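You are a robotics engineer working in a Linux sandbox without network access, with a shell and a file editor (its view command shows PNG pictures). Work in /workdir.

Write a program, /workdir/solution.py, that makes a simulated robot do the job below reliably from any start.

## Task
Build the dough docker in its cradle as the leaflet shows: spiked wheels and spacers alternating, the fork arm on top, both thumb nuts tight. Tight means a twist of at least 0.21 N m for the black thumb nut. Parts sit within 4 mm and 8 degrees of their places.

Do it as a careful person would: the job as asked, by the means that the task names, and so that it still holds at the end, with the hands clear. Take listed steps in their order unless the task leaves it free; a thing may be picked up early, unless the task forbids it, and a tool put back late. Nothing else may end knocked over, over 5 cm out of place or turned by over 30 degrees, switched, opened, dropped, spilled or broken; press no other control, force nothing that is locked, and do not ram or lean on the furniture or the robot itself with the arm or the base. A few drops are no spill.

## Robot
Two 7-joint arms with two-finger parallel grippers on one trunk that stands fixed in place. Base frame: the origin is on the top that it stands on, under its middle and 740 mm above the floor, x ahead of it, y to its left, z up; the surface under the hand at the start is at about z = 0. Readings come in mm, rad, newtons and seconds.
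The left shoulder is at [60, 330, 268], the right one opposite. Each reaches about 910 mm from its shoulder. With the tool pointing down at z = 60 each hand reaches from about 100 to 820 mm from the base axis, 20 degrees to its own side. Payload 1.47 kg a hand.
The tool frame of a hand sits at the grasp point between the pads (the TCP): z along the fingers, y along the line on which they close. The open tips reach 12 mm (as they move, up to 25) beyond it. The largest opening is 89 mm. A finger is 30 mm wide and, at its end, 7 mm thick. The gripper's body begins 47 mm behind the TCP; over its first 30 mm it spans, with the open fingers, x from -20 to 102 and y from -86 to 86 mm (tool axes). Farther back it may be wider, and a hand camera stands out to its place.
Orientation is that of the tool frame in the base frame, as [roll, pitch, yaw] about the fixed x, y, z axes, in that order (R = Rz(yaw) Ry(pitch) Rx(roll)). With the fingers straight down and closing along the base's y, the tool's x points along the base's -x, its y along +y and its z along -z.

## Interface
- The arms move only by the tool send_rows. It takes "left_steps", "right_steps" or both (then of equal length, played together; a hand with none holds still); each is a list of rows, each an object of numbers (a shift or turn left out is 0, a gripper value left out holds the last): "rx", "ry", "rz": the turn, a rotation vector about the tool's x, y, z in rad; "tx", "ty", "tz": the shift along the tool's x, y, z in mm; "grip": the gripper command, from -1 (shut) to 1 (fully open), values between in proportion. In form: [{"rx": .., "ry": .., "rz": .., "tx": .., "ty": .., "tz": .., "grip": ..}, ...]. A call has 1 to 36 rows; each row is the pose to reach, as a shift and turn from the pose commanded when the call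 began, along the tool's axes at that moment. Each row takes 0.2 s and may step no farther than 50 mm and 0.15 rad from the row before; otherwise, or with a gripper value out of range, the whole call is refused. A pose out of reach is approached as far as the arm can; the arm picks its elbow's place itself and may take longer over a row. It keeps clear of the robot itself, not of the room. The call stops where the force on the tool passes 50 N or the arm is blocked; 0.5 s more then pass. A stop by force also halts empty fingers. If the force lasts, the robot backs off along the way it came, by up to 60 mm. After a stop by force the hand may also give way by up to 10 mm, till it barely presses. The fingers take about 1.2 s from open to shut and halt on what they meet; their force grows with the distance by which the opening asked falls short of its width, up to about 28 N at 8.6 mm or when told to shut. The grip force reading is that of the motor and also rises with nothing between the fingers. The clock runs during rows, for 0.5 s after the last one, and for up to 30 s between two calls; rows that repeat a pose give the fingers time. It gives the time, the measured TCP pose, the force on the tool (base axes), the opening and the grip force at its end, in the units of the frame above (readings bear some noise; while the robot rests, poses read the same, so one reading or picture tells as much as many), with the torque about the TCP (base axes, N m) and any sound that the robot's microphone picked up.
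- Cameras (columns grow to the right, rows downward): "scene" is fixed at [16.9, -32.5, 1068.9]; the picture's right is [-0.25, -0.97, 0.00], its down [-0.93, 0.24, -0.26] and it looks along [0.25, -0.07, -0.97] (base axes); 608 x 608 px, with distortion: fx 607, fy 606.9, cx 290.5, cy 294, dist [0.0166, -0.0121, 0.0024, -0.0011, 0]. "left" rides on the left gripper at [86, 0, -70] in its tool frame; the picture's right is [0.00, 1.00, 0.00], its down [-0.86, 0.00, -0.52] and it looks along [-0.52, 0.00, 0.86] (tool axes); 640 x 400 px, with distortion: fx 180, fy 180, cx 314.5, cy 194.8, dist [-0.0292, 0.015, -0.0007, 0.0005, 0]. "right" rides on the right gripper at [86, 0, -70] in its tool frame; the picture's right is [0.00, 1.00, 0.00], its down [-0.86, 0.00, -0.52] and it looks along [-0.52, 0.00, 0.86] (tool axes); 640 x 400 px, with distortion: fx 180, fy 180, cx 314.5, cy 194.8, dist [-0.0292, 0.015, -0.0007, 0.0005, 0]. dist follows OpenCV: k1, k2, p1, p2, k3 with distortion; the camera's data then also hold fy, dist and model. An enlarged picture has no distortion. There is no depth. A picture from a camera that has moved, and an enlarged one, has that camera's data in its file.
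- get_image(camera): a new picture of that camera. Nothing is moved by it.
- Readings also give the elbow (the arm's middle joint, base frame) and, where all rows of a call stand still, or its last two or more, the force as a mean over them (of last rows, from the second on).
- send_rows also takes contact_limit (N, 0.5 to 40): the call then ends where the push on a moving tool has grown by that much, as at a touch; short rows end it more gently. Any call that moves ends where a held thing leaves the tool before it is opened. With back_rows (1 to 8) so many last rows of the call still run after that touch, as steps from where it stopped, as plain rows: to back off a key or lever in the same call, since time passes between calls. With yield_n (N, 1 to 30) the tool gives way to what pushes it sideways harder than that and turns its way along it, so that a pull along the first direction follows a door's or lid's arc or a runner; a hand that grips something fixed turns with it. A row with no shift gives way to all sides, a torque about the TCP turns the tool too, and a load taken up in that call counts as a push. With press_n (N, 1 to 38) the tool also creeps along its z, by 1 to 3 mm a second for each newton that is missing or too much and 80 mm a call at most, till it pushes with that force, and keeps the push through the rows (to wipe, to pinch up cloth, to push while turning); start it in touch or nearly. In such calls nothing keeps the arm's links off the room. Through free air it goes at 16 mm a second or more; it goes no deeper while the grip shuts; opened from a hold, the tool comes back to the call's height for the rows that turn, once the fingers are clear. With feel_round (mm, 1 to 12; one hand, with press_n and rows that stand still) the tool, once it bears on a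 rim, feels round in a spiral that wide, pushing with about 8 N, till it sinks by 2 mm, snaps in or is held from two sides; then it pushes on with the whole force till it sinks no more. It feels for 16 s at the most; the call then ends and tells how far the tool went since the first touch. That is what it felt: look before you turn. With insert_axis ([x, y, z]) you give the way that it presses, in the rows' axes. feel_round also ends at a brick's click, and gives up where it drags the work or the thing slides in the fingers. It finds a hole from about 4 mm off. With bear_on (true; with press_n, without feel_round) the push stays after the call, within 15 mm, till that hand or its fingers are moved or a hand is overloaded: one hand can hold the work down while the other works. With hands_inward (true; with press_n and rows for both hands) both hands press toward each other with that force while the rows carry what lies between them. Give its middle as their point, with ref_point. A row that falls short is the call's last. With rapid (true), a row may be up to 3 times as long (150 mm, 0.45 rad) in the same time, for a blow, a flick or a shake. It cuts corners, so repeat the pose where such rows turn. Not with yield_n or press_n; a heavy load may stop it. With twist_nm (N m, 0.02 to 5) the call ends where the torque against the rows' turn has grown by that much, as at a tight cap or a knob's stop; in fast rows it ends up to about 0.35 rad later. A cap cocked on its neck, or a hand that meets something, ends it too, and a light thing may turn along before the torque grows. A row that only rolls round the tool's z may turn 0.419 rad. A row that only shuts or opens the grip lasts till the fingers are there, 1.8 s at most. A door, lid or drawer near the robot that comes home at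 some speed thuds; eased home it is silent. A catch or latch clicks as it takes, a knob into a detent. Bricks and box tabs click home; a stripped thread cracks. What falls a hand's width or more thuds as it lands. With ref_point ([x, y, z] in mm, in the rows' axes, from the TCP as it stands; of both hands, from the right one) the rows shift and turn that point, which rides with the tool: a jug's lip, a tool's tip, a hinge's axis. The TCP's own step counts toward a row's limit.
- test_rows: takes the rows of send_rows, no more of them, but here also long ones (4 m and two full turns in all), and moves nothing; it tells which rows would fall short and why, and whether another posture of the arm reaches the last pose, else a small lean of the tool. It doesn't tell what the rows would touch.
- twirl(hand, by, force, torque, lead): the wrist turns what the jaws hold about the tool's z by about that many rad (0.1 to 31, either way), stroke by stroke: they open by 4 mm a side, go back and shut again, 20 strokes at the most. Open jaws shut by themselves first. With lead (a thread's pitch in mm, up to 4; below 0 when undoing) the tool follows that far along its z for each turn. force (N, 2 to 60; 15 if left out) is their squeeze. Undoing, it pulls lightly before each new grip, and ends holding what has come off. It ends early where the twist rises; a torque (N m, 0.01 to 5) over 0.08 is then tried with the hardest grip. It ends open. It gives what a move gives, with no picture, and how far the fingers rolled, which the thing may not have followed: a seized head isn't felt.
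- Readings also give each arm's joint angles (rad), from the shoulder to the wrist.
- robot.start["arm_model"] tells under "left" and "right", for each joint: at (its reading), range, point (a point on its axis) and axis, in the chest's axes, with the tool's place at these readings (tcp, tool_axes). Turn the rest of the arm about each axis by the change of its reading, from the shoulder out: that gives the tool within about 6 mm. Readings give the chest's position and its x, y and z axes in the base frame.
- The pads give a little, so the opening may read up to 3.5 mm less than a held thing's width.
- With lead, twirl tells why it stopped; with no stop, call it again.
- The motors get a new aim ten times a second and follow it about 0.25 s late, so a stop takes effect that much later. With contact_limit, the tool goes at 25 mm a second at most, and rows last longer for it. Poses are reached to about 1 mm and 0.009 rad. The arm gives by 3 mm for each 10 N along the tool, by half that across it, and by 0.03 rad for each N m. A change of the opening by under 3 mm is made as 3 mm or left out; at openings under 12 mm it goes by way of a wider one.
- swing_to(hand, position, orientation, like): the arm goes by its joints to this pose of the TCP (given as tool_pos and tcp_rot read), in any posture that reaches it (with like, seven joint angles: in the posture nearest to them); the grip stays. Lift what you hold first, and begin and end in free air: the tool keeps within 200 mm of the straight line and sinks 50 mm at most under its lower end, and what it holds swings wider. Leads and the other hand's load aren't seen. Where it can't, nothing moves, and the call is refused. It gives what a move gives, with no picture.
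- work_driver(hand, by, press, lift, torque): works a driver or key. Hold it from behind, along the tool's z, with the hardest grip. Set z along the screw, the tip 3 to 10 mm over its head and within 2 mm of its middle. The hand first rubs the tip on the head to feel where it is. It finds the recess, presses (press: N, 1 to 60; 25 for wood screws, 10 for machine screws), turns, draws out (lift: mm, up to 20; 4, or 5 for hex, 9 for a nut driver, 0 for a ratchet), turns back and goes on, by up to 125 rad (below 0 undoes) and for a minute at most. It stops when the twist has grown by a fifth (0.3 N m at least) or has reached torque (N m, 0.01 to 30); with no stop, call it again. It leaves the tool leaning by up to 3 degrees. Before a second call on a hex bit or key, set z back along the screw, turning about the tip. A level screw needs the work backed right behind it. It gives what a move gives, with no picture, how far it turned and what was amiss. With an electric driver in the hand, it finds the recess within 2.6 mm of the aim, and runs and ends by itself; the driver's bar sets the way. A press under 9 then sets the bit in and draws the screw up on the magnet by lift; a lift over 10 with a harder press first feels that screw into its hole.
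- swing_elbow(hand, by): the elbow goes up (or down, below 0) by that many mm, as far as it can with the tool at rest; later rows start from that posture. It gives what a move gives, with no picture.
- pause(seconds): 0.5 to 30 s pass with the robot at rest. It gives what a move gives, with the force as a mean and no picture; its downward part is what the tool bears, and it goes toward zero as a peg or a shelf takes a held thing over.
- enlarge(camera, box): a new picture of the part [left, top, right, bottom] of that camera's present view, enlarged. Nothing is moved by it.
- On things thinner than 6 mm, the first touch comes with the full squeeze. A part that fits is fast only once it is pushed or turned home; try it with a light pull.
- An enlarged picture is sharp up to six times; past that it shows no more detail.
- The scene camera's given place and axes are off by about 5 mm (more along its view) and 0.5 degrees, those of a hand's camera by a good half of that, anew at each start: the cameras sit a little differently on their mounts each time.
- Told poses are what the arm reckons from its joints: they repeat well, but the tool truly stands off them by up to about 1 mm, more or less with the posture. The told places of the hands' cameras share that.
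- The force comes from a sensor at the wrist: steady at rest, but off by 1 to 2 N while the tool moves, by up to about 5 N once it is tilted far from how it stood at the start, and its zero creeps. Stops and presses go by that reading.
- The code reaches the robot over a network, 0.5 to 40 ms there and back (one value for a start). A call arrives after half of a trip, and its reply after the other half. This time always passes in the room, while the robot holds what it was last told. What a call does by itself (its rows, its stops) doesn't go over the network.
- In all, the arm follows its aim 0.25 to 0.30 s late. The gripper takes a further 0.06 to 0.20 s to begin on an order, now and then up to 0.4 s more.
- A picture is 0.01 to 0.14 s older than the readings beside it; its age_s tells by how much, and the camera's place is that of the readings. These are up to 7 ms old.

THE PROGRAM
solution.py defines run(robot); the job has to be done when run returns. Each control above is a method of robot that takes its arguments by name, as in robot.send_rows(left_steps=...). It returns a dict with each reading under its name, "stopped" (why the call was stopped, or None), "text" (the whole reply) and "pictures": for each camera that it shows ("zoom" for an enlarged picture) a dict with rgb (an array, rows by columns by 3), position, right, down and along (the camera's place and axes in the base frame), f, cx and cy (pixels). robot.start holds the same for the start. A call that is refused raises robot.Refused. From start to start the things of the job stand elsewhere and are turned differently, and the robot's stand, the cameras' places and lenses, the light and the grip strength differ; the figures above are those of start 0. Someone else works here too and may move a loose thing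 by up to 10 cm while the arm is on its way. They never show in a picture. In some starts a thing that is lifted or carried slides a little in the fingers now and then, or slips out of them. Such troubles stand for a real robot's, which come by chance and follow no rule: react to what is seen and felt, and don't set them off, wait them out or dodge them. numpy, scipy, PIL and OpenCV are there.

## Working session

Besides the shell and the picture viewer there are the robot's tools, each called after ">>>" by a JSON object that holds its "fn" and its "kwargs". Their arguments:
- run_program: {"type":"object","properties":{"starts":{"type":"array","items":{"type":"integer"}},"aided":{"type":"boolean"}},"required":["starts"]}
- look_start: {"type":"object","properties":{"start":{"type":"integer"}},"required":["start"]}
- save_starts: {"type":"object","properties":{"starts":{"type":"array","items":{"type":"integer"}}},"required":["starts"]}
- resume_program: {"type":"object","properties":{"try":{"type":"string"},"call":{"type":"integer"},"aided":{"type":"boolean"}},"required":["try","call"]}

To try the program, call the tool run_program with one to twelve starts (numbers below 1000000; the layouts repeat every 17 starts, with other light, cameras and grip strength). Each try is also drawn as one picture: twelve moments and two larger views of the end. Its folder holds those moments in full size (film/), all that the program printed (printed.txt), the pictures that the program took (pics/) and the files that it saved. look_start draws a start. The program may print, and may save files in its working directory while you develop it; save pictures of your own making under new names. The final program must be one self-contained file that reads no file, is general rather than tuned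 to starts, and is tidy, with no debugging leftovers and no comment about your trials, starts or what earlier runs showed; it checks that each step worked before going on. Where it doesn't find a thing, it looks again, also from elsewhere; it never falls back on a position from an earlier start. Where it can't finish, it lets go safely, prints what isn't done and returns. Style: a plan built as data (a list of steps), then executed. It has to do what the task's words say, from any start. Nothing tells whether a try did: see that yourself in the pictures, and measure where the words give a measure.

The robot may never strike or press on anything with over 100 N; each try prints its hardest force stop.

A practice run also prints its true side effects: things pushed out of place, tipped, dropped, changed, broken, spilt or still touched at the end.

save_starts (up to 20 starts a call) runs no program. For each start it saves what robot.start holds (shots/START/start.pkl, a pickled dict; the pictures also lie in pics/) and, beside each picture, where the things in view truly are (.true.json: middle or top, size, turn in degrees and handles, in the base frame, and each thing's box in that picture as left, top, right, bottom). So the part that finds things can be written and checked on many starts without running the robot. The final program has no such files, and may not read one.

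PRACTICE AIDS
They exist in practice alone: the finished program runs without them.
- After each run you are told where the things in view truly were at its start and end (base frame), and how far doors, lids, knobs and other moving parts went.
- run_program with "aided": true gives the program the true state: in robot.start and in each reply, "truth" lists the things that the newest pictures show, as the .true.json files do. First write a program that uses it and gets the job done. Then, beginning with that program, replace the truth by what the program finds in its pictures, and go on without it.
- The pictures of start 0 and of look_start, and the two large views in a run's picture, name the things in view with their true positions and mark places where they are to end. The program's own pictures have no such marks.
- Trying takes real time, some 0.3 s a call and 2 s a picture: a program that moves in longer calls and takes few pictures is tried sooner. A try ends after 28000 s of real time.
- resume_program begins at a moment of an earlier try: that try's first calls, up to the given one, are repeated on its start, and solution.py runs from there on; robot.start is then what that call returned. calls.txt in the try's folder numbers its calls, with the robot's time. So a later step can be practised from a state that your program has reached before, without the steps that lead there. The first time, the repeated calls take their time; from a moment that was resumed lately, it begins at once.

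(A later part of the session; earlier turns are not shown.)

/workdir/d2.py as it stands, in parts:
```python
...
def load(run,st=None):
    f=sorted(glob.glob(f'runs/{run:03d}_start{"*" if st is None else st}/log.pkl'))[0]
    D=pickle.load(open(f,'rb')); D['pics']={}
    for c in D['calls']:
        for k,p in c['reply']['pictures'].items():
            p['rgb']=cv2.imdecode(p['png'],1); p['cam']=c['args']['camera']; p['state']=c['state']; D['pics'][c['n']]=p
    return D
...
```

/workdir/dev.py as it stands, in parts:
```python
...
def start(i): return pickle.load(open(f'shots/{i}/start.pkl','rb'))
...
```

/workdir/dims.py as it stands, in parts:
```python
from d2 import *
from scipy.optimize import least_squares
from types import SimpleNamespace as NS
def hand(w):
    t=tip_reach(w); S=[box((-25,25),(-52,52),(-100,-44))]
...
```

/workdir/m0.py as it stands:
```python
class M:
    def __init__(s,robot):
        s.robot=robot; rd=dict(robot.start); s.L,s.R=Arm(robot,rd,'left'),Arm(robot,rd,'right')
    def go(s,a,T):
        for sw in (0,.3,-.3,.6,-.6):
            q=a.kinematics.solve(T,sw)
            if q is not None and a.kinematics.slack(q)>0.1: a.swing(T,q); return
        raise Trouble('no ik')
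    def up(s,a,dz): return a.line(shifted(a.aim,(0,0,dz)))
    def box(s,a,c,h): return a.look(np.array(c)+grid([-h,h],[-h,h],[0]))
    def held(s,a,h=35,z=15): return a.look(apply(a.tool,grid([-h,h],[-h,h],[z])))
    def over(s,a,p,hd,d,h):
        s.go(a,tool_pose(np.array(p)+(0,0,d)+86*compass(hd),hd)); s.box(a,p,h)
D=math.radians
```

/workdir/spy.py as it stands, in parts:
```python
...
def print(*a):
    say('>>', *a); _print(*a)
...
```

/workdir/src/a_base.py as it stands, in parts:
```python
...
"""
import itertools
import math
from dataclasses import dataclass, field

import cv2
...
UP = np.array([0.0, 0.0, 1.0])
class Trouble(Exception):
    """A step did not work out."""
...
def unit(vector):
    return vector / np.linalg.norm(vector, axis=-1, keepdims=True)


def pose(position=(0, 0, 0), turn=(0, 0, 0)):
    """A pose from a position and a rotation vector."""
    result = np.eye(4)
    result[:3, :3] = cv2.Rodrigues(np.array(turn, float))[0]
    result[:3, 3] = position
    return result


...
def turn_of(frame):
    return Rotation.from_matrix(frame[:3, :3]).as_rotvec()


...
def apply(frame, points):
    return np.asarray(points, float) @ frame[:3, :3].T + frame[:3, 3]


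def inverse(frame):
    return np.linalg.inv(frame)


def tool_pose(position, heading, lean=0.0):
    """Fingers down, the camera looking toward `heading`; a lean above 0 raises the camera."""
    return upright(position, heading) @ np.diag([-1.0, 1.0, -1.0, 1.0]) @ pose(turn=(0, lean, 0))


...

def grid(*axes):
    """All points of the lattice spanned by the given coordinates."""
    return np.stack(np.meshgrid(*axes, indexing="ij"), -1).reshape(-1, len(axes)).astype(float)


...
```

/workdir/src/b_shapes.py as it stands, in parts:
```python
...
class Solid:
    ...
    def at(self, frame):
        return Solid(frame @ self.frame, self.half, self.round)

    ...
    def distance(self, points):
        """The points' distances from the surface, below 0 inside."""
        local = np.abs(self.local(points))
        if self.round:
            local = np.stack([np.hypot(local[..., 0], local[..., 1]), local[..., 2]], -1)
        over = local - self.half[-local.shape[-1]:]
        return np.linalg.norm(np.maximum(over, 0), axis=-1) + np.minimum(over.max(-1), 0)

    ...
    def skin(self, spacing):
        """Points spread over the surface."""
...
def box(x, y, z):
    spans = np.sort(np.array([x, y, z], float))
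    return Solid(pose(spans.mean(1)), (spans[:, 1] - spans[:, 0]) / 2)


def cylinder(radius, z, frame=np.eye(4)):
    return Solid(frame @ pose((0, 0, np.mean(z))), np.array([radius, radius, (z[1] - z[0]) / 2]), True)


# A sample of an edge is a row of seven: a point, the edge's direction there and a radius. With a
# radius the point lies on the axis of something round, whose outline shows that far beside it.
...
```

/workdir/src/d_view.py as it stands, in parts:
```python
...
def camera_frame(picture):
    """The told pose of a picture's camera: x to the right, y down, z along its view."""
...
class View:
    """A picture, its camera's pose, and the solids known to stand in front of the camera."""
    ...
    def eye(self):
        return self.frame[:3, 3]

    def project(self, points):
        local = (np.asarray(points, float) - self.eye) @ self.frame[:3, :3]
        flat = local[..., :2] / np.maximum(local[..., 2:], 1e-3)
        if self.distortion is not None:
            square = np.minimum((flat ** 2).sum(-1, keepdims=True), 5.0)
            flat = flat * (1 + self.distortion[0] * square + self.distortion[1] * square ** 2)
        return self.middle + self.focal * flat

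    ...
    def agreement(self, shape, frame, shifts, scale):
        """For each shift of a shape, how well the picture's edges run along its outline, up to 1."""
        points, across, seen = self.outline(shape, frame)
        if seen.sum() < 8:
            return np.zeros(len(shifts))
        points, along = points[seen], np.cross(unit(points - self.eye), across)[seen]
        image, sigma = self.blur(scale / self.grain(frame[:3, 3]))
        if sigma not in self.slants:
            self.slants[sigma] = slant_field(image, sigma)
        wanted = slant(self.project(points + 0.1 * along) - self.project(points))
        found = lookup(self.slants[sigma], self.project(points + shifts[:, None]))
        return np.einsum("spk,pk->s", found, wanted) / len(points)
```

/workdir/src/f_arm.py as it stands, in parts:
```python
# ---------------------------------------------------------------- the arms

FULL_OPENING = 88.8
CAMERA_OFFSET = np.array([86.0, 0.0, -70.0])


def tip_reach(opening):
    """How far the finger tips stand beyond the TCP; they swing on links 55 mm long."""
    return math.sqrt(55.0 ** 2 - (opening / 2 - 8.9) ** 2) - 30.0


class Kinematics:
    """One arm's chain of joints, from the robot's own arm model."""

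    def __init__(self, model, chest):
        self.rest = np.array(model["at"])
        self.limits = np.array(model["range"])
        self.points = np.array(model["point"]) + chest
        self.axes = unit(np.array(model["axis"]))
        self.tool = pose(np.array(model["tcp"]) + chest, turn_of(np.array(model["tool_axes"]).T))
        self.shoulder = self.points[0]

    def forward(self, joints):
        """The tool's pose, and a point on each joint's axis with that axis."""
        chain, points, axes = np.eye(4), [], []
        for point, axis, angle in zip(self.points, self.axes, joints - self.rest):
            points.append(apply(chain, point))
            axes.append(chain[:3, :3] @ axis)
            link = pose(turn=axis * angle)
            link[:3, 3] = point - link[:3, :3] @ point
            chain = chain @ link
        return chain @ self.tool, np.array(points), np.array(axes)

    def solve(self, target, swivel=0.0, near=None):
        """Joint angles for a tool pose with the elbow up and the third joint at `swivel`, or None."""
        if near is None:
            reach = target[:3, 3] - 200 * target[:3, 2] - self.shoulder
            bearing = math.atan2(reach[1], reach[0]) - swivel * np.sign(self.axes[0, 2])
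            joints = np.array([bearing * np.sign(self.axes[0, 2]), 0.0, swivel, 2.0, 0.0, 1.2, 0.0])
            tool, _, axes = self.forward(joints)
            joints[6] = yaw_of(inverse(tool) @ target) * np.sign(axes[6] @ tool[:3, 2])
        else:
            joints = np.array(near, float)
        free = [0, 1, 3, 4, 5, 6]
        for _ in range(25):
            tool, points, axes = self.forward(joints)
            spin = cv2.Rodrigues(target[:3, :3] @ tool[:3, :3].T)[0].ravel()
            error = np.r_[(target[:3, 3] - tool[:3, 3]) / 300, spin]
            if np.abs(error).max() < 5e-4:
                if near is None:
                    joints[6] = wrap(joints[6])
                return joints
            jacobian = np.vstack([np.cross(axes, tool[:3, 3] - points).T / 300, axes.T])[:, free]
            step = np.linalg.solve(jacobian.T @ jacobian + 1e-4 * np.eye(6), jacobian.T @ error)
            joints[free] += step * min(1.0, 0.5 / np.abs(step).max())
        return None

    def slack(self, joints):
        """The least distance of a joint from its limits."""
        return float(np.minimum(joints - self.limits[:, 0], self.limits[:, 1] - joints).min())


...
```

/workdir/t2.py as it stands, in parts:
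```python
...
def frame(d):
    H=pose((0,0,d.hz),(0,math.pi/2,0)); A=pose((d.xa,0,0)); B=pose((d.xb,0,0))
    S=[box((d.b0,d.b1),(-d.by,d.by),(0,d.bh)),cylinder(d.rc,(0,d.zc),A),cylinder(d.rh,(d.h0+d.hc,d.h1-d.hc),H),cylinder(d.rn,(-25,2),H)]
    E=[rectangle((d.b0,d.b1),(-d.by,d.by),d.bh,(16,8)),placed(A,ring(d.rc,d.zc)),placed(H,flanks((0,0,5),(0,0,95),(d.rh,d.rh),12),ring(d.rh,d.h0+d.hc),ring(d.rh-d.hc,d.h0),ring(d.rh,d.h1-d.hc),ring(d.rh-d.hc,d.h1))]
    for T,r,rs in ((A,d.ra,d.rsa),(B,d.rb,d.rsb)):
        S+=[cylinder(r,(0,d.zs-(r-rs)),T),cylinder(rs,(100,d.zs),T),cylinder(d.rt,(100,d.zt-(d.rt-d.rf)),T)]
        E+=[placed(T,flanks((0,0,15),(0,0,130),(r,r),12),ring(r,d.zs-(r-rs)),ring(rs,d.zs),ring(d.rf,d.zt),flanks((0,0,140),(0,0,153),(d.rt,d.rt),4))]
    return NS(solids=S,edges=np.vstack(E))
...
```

View /workdir/v/a.png

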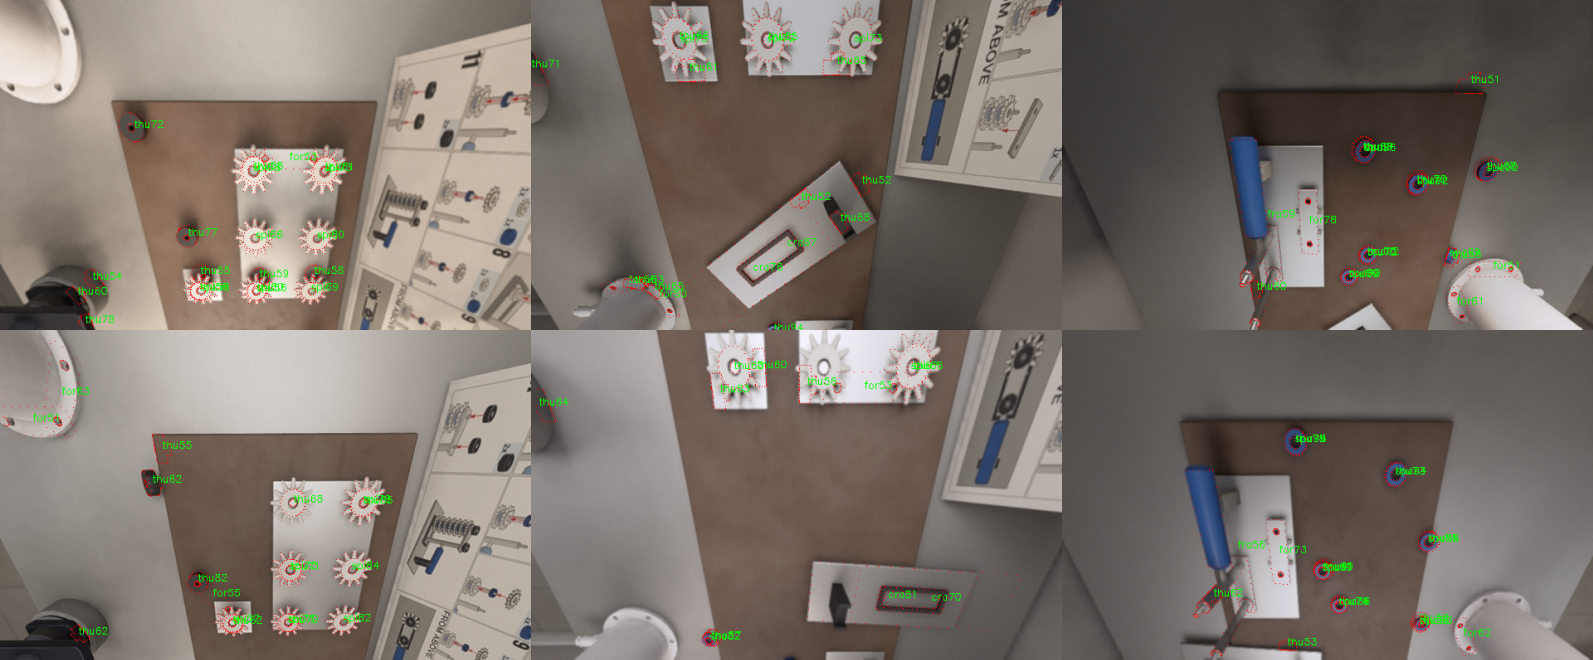

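```bash
cd /workdir && python3 - <<'EOF'
s=open('src/a_base.py').read()
s=s.replace('import itertools\nimport math\nfrom dataclasses import dataclass, field\n','import functools\nimport itertools\nimport math\nfrom dataclasses import dataclass\n')
s=s.replace('from scipy.optimize import least_squares\nfrom scipy.signal import fftconvolve\n','')
s=s.replace('''def grid(*axes):''','''def twist_between(start, end):
    """The shift and the rotation vector that lead from one pose to another, in the first one's axes."""
    change = inverse(start) @ end
    return np.array([change[:3, 3], turn_of(change)])


def between(start, end, pace):
    """Poses along the straight way from one pose to another, at most `pace` mm apart."""
    twist = twist_between(start, end)
    count = max(math.ceil(max(np.linalg.norm(twist, axis=1) * (1, 200)) / pace), 1)
    return [start @ pose(*twist * (index + 1) / count) for index in range(count)]


def level_distance(one, other):
    return math.hypot(one[0] - other[0], one[1] - other[1])


def grid(*axes):''')
open('src/a_base.py','w').write(s)

s=open('src/b_shapes.py').read()
s=s.replace('''# A sample of an edge''','''def rod(start, end, radius):
    way = end - start
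    turn = unit(np.cross(UP, way) + 1e-9) * math.acos(unit(way)[2])
    return cylinder(radius, (0, np.linalg.norm(way)), pose(start, turn))


def clearance(points, solids):
    """The least distance of the points from the solids, if under 30 mm."""
    few = points[::max(len(points) // 400, 1)]
    return min((solid.distance(points).min() for solid in solids if solid.distance(few).min() < 60), default=30.0)


# A sample of an edge''')
open('src/b_shapes.py','w').write(s)

s=open('src/d_view.py').read()
s=s.replace('''        return np.einsum("spk,pk->s", found, wanted) / len(points)''','''        return np.einsum("spk,pk->s", found, wanted) / max(len(points), 0.3 * len(seen))''')
open('src/d_view.py','w').write(s)

s=open('src/f_arm.py').read()
i=s.index('class Kinematics'); j=s.index('    def slack'); kin=s[i:j]
kin=kin.replace('''        if near is None:
            reach = target[:3, 3] - 200 * target[:3, 2] - self.shoulder
''','''        reach = target[:3, 3] - 220 * target[:3, 2] - self.shoulder
        if np.linalg.norm(reach) > 800:
            return None
        if near is None:
''').replace('range(25)','range(15)')
new='''# ---------------------------------------------------------------- the arms

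FULL_OPENING = 88.8
FINGER_HALF_WIDTH = 15.0


def tip_reach(opening):
    """How far the finger tips stand beyond the TCP; they swing on links 55 mm long."""
    return math.sqrt(55.0 ** 2 - (opening / 2 - 8.9) ** 2) - 30.0


def hand_solids(opening, spare=0.0):
    """The gripper in the tool frame. `spare` widens the fingers, and the rest by three times as much."""
    tip, inner, wide = tip_reach(opening), opening / 2, 3 * spare
    solids = [box((-24 - wide, 24 + wide), (-52 - wide, 52 + wide), (-100, -47 + wide))]
    for side in (1, -1):
        for half_width, thickness, z in ((FINGER_HALF_WIDTH, 7, (-38, 0)), (10, 13, (-45, -15)),
                                         (16, 17, (-75, -38)), (10, 42 + spare, (-95, -48))):
            solids.append(box((-half_width - spare, half_width + spare),
                              (side * inner, side * (inner + thickness + spare)), tip + np.array(z)))
    return solids


@functools.lru_cache(None)
def hand_cloud(opening):
    """Points on the gripper, its camera and its flange, with some room to spare."""
    behind = [box((-45, 45), (-60, 60), (-200, -100)), box((-65, -25), (-26, 26), (-128, -70)),
              box((25, 108), (-30, 30), (-125, -43))]
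    return np.vstack([solid.skin(6) for solid in hand_solids(opening, 1.5)] + [solid.skin(8) for solid in behind])


'''+kin+'''    def easy(self, joints, slack):
        """Whether a posture keeps away from the joints' ends and from a stretched elbow."""
        return (joints is not None and joints[3] > 0.35 + slack
                and np.minimum(joints - self.limits[:, 0], self.limits[:, 1] - joints).min() > slack)

    def trace(self, joints, start, end, slack):
        """The posture after a straight move, or None if the arm could not keep its elbow up on it."""
        for target in between(start, end, 35):
            joints, before = self.solve(target, near=joints), joints
            if not self.easy(joints, slack) or np.abs(joints - before).max() > 0.45:
                return None
        return joints

    def spine(self, joints):
        """The shoulder, the elbow, the wrist and the flange."""
        tool, points, _ = self.forward(joints)
        return np.array([points[1], points[3], points[5], apply(tool, (0, 0, -200))])


class Arm:
    """One arm with its gripper and its camera."""

    def __init__(self, robot, readings, name):
        self.robot, self.readings, self.name = robot, readings, name
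        self.kinematics = Kinematics(robot.start["arm_model"][name], np.array(robot.start["chest position"]))
        self.lens = robot.start["pictures"][name]
        self.mount = inverse(self.tool) @ camera_frame(self.lens)
        self.mend = np.eye(4)       # the camera's true pose in its told frame
        self.aim = self.tool        # the pose last commanded
        self.load = None            # the thing held, posed in the tool frame
        outward = np.sign(self.kinematics.shoulder[1] * self.kinematics.axes[0, 2])
        self.parking = np.array([0.7 * outward, -0.85, 0.0, 2.25, 0.0, 1.74, 0.0])

    def read(self, what):
        return np.array(self.readings[f"{self.name}_{what}"], float)

    @property
    def tool(self):
        return pose(self.read("tool_pos"), Rotation.from_euler("xyz", self.read("tcp_rot")).as_rotvec())

    @property
    def joints(self):
        return self.read("joint angles")

    @property
    def opening(self):
        return float(np.clip(self.read("grip_width"), 0, FULL_OPENING))

    @property
    def cloud(self):
        """Points on the hand and on what it holds, in the tool frame."""
        return np.vstack([hand_cloud(round(self.opening)), *([self.load.hull] if self.load else [])])

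    @property
    def parked(self):
        return np.abs(self.joints - self.parking).max() < 0.3

    def solids(self, joints):
        """The room that the arm takes in a posture."""
        spine, tool = self.kinematics.spine(joints), self.kinematics.forward(joints)[0]
        return [*(rod(start, end, 65) for start, end in zip(spine, spine[1:])),
                box((-60, 105), (-86, 86), (-200, 25)).at(tool)]

    def note(self, reply, aim=None):
        """Takes in a reply's readings, keeps track of the commanded pose, and tells why the call stopped."""
        self.readings.update(reply)
        self.aim = self.tool
        if aim is not None and not reply["stopped"]:
            if (np.linalg.norm(twist_between(aim, self.aim), axis=1) > (5, 0.04)).any():
                raise Trouble(f"the {self.name} hand fell short of its aim")
            self.aim = aim
        if self.load and self.opening < self.load.shape.width - 8:
            name, self.load = self.load.shape.name, None
            raise Trouble(f"the {name} slipped out of the fingers")
        return reply["stopped"]

    def send(self, rows, aim=None, **options):
        return self.note(self.robot.send_rows(**{f"{self.name}_steps": rows}, **options), aim)

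    def can_reach(self, target):
        return self.kinematics.trace(self.joints, self.aim, target, 0.04) is not None

    def line(self, target, pace=25.0, **options):
        """Moves straight to a pose, by about `pace` mm a row; tells why it stopped early, if it did."""
        if not self.can_reach(target):
            raise Trouble(f"the {self.name} arm cannot follow a straight line there")
        count = min(len(between(self.aim, target, pace)), 36)
        twist = twist_between(self.aim, target).ravel()
        rows = [dict(zip(("tx", "ty", "tz", "rx", "ry", "rz"), (twist * (row + 1) / count).tolist()))
                for row in range(count)]
        return self.send(rows, target, **options)

    def glide(self, target):
        """Moves straight through what should be free air, ready to stop at a touch."""
        if self.line(target, 10.0, contact_limit=7.0):
            raise Trouble(f"the {self.name} hand met something on its way")

    def swing(self, joints, target=None):
        target = self.kinematics.forward(joints)[0] if target is None else target
        orientation = Rotation.from_matrix(target[:3, :3]).as_euler("xyz")
        reply = self.robot.swing_to(hand=self.name, position=target[:3, 3].tolist(),
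                                    orientation=orientation.tolist(), like=joints.tolist())
        if self.note(reply, target):
            raise Trouble(f"the {self.name} arm was stopped: {reply['stopped']}")

    def open_to(self, opening):
        self.load = None
        if abs(opening - self.opening) > 2:
            self.send([{"grip": float(np.clip(2 * opening / FULL_OPENING - 1, -1, 1))}], self.aim)

    def wide_view(self, tool):
        """What the camera would take in with the tool at that pose."""
        view = View(self.lens, screens=[solid.at(tool) for solid in hand_solids(self.opening)])
        view.frame = tool @ self.mount @ self.mend
        return view

    def look(self, points):
        """An enlarged picture that holds the given points."""
        wide = self.wide_view(self.tool)
        pixels = wide.project(points)
        low = np.clip(np.floor(pixels.min(0)), 0, wide.size - 16)
        high = np.clip(np.ceil(pixels.max(0)), low + 16, wide.size)
        reply = self.robot.enlarge(camera=self.name, box=[int(edge) for edge in (*low, *high)])
        return View(reply["pictures"]["zoom"], self.mend, wide.screens)


'''
open('src/f_arm.py','w').write(new)
EOF
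python3 build.py m0.py m2.py; python3 - <<'EOF'
from dims import *
class R: pass
r=R(); r.start=start(0); rd=dict(r.start)
for n in ('left','right'):
    a=Arm(r,rd,n); k=a.kinematics
    print(k.forward(a.parking)[0][:3].round(2), k.spine(a.parking).round(), k.forward(a.parking)[1].round())
    print(len(hand_cloud(40)))
# reach
k=a.kinematics
for z in (40,140,200,260,330):
    ok=[r for r in range(100,900,10) if k.easy(k.solve(tool_pose((60+r,-330,z),math.pi)),.1)]; print(z,min(ok),max(ok))
q=k.solve(tool_pose((60+700,-330,260),math.pi)); print(q,np.linalg.norm(k.spine(q)[2]-k.shoulder))
EOF
```

```text
[[  0.76   0.64   0.   224.54]
 [  0.64  -0.76   0.   468.67]
 [  0.    -0.    -1.   388.82]] [[ 60. 330. 268.]
 [-82. 210. 501.]
 [166. 419. 635.]
 [224. 468. 589.]] [[  60.  330.  268.]
 [  60.  330.  268.]
 [-109.  188.  461.]
 [ -82.  210.  501.]
 [ 166.  419.  635.]
 [ 166.  419.  635.]
 [ 224.  468.  539.]]
4250
[[   0.76   -0.64    0.    224.53]
 [  -0.64   -0.76   -0.   -468.77]
 [   0.      0.     -1.    388.81]] [[  60. -330.  268.]
 [ -82. -211.  501.]
 [ 166. -419.  635.]
 [ 224. -469.  589.]] [[  60. -330.  268.]
 [  60. -330.  268.]
 [-108. -188.  461.]
 [ -82. -211.  501.]
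 [ 166. -419.  635.]
 [ 166. -419.  635.]
 [ 224. -469.  539.]]
4250
40 240 720
140 190 710
200 100 690
260 100 670
330 100 640Traceback (most recent call last):
  File "<stdin>", line 12, in <module>
  File "/workdir/core.py", line 714, in spine
    tool, points, _ = self.forward(joints)
                      ~~~~~~~~~~~~^^^^^^^^
  File "/workdir/core.py", line 665, in forward
    for point, axis, angle in zip(self.points, self.axes, joints - self.rest):
                                                          ~~~~~~~^~~~~~~~~~~
TypeError: unsupported operand type(s) for -: 'NoneType' and 'float'
```

```bash
cd /workdir && ls -la . src runs && cat build.py spy.py
```

```text
.:
total 208
drwxr-xr-x  8 agent agent  4096 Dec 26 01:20 .
drwxr-xr-x 22 root  root   4096 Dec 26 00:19 ..
-rw-r--r--  1 agent agent   424 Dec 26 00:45 build.py
-rw-r--r--  1 agent agent 37171 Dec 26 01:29 core.py
-rw-r--r--  1 agent agent  1795 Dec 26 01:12 d2.py
-rw-r--r--  1 agent agent  2156 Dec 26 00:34 dev.py
-rw-r--r--  1 agent agent  3417 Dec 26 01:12 dims.py
-rw-r--r--  1 agent agent  1019 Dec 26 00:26 e1.py
-rw-r--r--  1 agent agent  1122 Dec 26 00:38 e2.py
-rw-r--r--  1 agent agent  1080 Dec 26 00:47 e3.py
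-rw-r--r--  1 agent agent  5340 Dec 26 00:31 lib0.py
-rw-r--r--  1 agent agent   675 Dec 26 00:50 m0.py
-rw-r--r--  1 agent agent  1369 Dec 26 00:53 m1.py
-rw-r--r--  1 agent agent  2209 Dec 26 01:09 m2.py
-rw-r--r--  1 agent agent   278 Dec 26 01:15 mendL2.pkl
-rw-r--r--  1 agent agent   278 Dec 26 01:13 mendR2.pkl
-rw-r--r--  1 agent agent   552 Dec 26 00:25 mont.py
drwxr-xr-x  2 agent agent  4096 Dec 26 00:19 pics
drwxr-xr-x 26 agent agent  4096 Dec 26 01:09 runs
-rw-r--r--  1 agent agent   504 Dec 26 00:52 sheet.py
drwxr-xr-x 19 agent agent  4096 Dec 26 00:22 shots
-rw-r--r--  1 agent agent 42471 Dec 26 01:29 solution.py
-rw-r--r--  1 agent agent  2467 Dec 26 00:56 spy.py
drwxr-xr-x  2 agent agent  4096 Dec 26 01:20 src
drwxr-xr-x  3 agent agent  4096 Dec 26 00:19 start0
-rw-r--r--  1 agent agent  1054 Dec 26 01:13 t1.py
-rw-r--r--  1 agent agent  1391 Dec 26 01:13 t2.py
-rw-r--r--  1 agent agent  2102 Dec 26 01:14 t3.py
-rw-r--r--  1 agent agent   680 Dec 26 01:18 t4.py
-rw-r--r--  1 agent agent  1197 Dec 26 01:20 t5.py
drwxr-xr-x  2 agent agent  4096 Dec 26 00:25 v

runs:
total 104
drwxr-xr-x 26 agent agent 4096 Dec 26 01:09 .
drwxr-xr-x  8 agent agent 4096 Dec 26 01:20 ..
drwxr-xr-x  3 agent agent 4096 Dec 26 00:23 002_start1
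drwxr-xr-x  4 agent agent 4096 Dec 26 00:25 003_start2
drwxr-xr-x  4 agent agent 4096 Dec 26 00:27 004_start2
drwxr-xr-x  4 agent agent 4096 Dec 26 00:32 005_start2
drwxr-xr-x  4 agent agent 4096 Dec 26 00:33 006_start2
drwxr-xr-x  4 agent agent 4096 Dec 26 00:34 007_start2
drwxr-xr-x  4 agent agent 4096 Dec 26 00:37 008_start2
drwxr-xr-x  4 agent agent 4096 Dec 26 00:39 009_start2
drwxr-xr-x  4 agent agent 4096 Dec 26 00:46 010_start0
drwxr-xr-x  4 agent agent 4096 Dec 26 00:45 010_start1
drwxr-xr-x  4 agent agent 4096 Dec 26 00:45 010_start10
drwxr-xr-x  4 agent agent 4096 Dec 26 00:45 010_start11
drwxr-xr-x  4 agent agent 4096 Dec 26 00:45 010_start15
drwxr-xr-x  4 agent agent 4096 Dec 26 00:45 010_start16
drwxr-xr-x  4 agent agent 4096 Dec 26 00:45 010_start6
drwxr-xr-x  4 agent agent 4096 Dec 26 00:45 010_start7
drwxr-xr-x  4 agent agent 4096 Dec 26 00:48 011_start2
drwxr-xr-x  4 agent agent 4096 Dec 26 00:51 012_start2
drwxr-xr-x  4 agent agent 4096 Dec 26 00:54 013_start2
drwxr-xr-x  3 agent agent 4096 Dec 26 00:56 014_start2
drwxr-xr-x  4 agent agent 4096 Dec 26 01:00 015_start2
drwxr-xr-x  4 agent agent 4096 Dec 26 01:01 016_start2
drwxr-xr-x  4 agent agent 4096 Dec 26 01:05 017_start2
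drwxr-xr-x  4 agent agent 4096 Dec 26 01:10 018_start2

src:
total 52
drwxr-xr-x 2 agent agent 4096 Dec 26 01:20 .
drwxr-xr-x 8 agent agent 4096 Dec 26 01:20 ..
-rw-r--r-- 1 agent agent 2777 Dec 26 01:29 a_base.py
-rw-r--r-- 1 agent agent 4064 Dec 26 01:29 b_shapes.py
-rw-r--r-- 1 agent agent 6400 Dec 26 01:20 c_parts.py
-rw-r--r-- 1 agent agent 6136 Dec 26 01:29 d_view.py
-rw-r--r-- 1 agent agent 7931 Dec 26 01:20 e_fit.py
-rw-r--r-- 1 agent agent 9810 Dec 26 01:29 f_arm.py
import sys,glob,re
src=''.join(open(f).read() for f in sorted(glob.glob('src/*.py')))
open('core.py','w').write(src+'\ndef say(*a):\n    if VERBOSE: print(*a)\nVERBOSE=True\n')
args=sys.argv[1:]
if args==['final']:
    src=''.join(l for l in src.splitlines(True) if not re.match(r'\s*say\(',l))
else:
    src+=''.join('\n'+open(a).read() for a in args)+open('spy.py').read()
open('solution.py','w').write(src.rstrip()+'\n')

# ======== development recorder
import pickle as _pickle, time as _time, traceback as _tb, os as _os
np.set_printoptions(precision=2, suppress=True, linewidth=200)
_LOG = []
_OUT = []
def say(*a):
    _OUT.append(' '.join(str(x) for x in a))
class Spy:
    def __init__(s, robot):
        s._r = robot; s.start = robot.start; s.Refused = robot.Refused; s.n = 0; s.state = dict(robot.start)
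        if 'left' not in robot.start['pictures']:
            s.start = dict(robot.start); s.start['pictures'] = {c: robot.get_image(camera=c)['pictures'][c] for c in ('left', 'right', 'scene')}; s.n = 3
    def __getattr__(s, name):
        def call(**kw):
            try: r = getattr(s._r, name)(**kw)
            except s.Refused as e:
                say('REFUSED', name, e); raise
            s.n += 1
            s.state.update(r)
            rec = {k: v for k, v in r.items() if k != 'pictures'}
            rec['pictures'] = {c: {k: v for k, v in p.items() if k != 'rgb'} for c, p in r.get('pictures', {}).items()}
            for c, p in r.get('pictures', {}).items(): rec['pictures'][c]['png'] = cv2.imencode('.png', p['rgb'])[1]
            _LOG.append(dict(n=s.n, call=name, args=kw, reply=rec, state={k: v for k, v in s.state.items() if k not in ('pictures', 'text', 'truth', 'arm_model')}))
            h = kw.get('hand') or ('left' if 'left_steps' in kw else 'right')
            if 't' in r:
                opts = {k: v for k, v in kw.items() if not k.endswith('steps') and k not in ('hand', 'like', 'position', 'orientation')}
                extra = [l for l in r['text'].split('\n') if not l.startswith(('t:', 'left_', 'right_', 'chest', 'left joints allow', 'right joints allow'))]
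                say('#%d %.0fs %s %s' % (s.n, r['t'], name[:5], h[0]), opts or '', r[h + '_tool_pos'], 'F', r[h + '_wrist_force'], 'M', r[h + '_moment'], 'w', r[h + '_grip_width'], r[h + '_grasp_force'], *extra)
            else: say('#%d %s' % (s.n, name), kw.get('camera', ''), r['text'][:200] if name == 'test_rows' else '')
            return r
        return call
_real_run = run
_print = print
def print(*a):
    say('>>', *a); _print(*a)
def run(robot):
    spy = Spy(robot)
    try: _real_run(spy)
    except Exception:
        say(_tb.format_exc()); _print(_tb.format_exc()[-700:])
    finally:
        start = dict(spy.start)
        _pickle.dump(dict(start=start, calls=_LOG), open('log.pkl', 'wb'))
        open('trace.txt', 'w').write('\n'.join(_OUT) + '\n')
```

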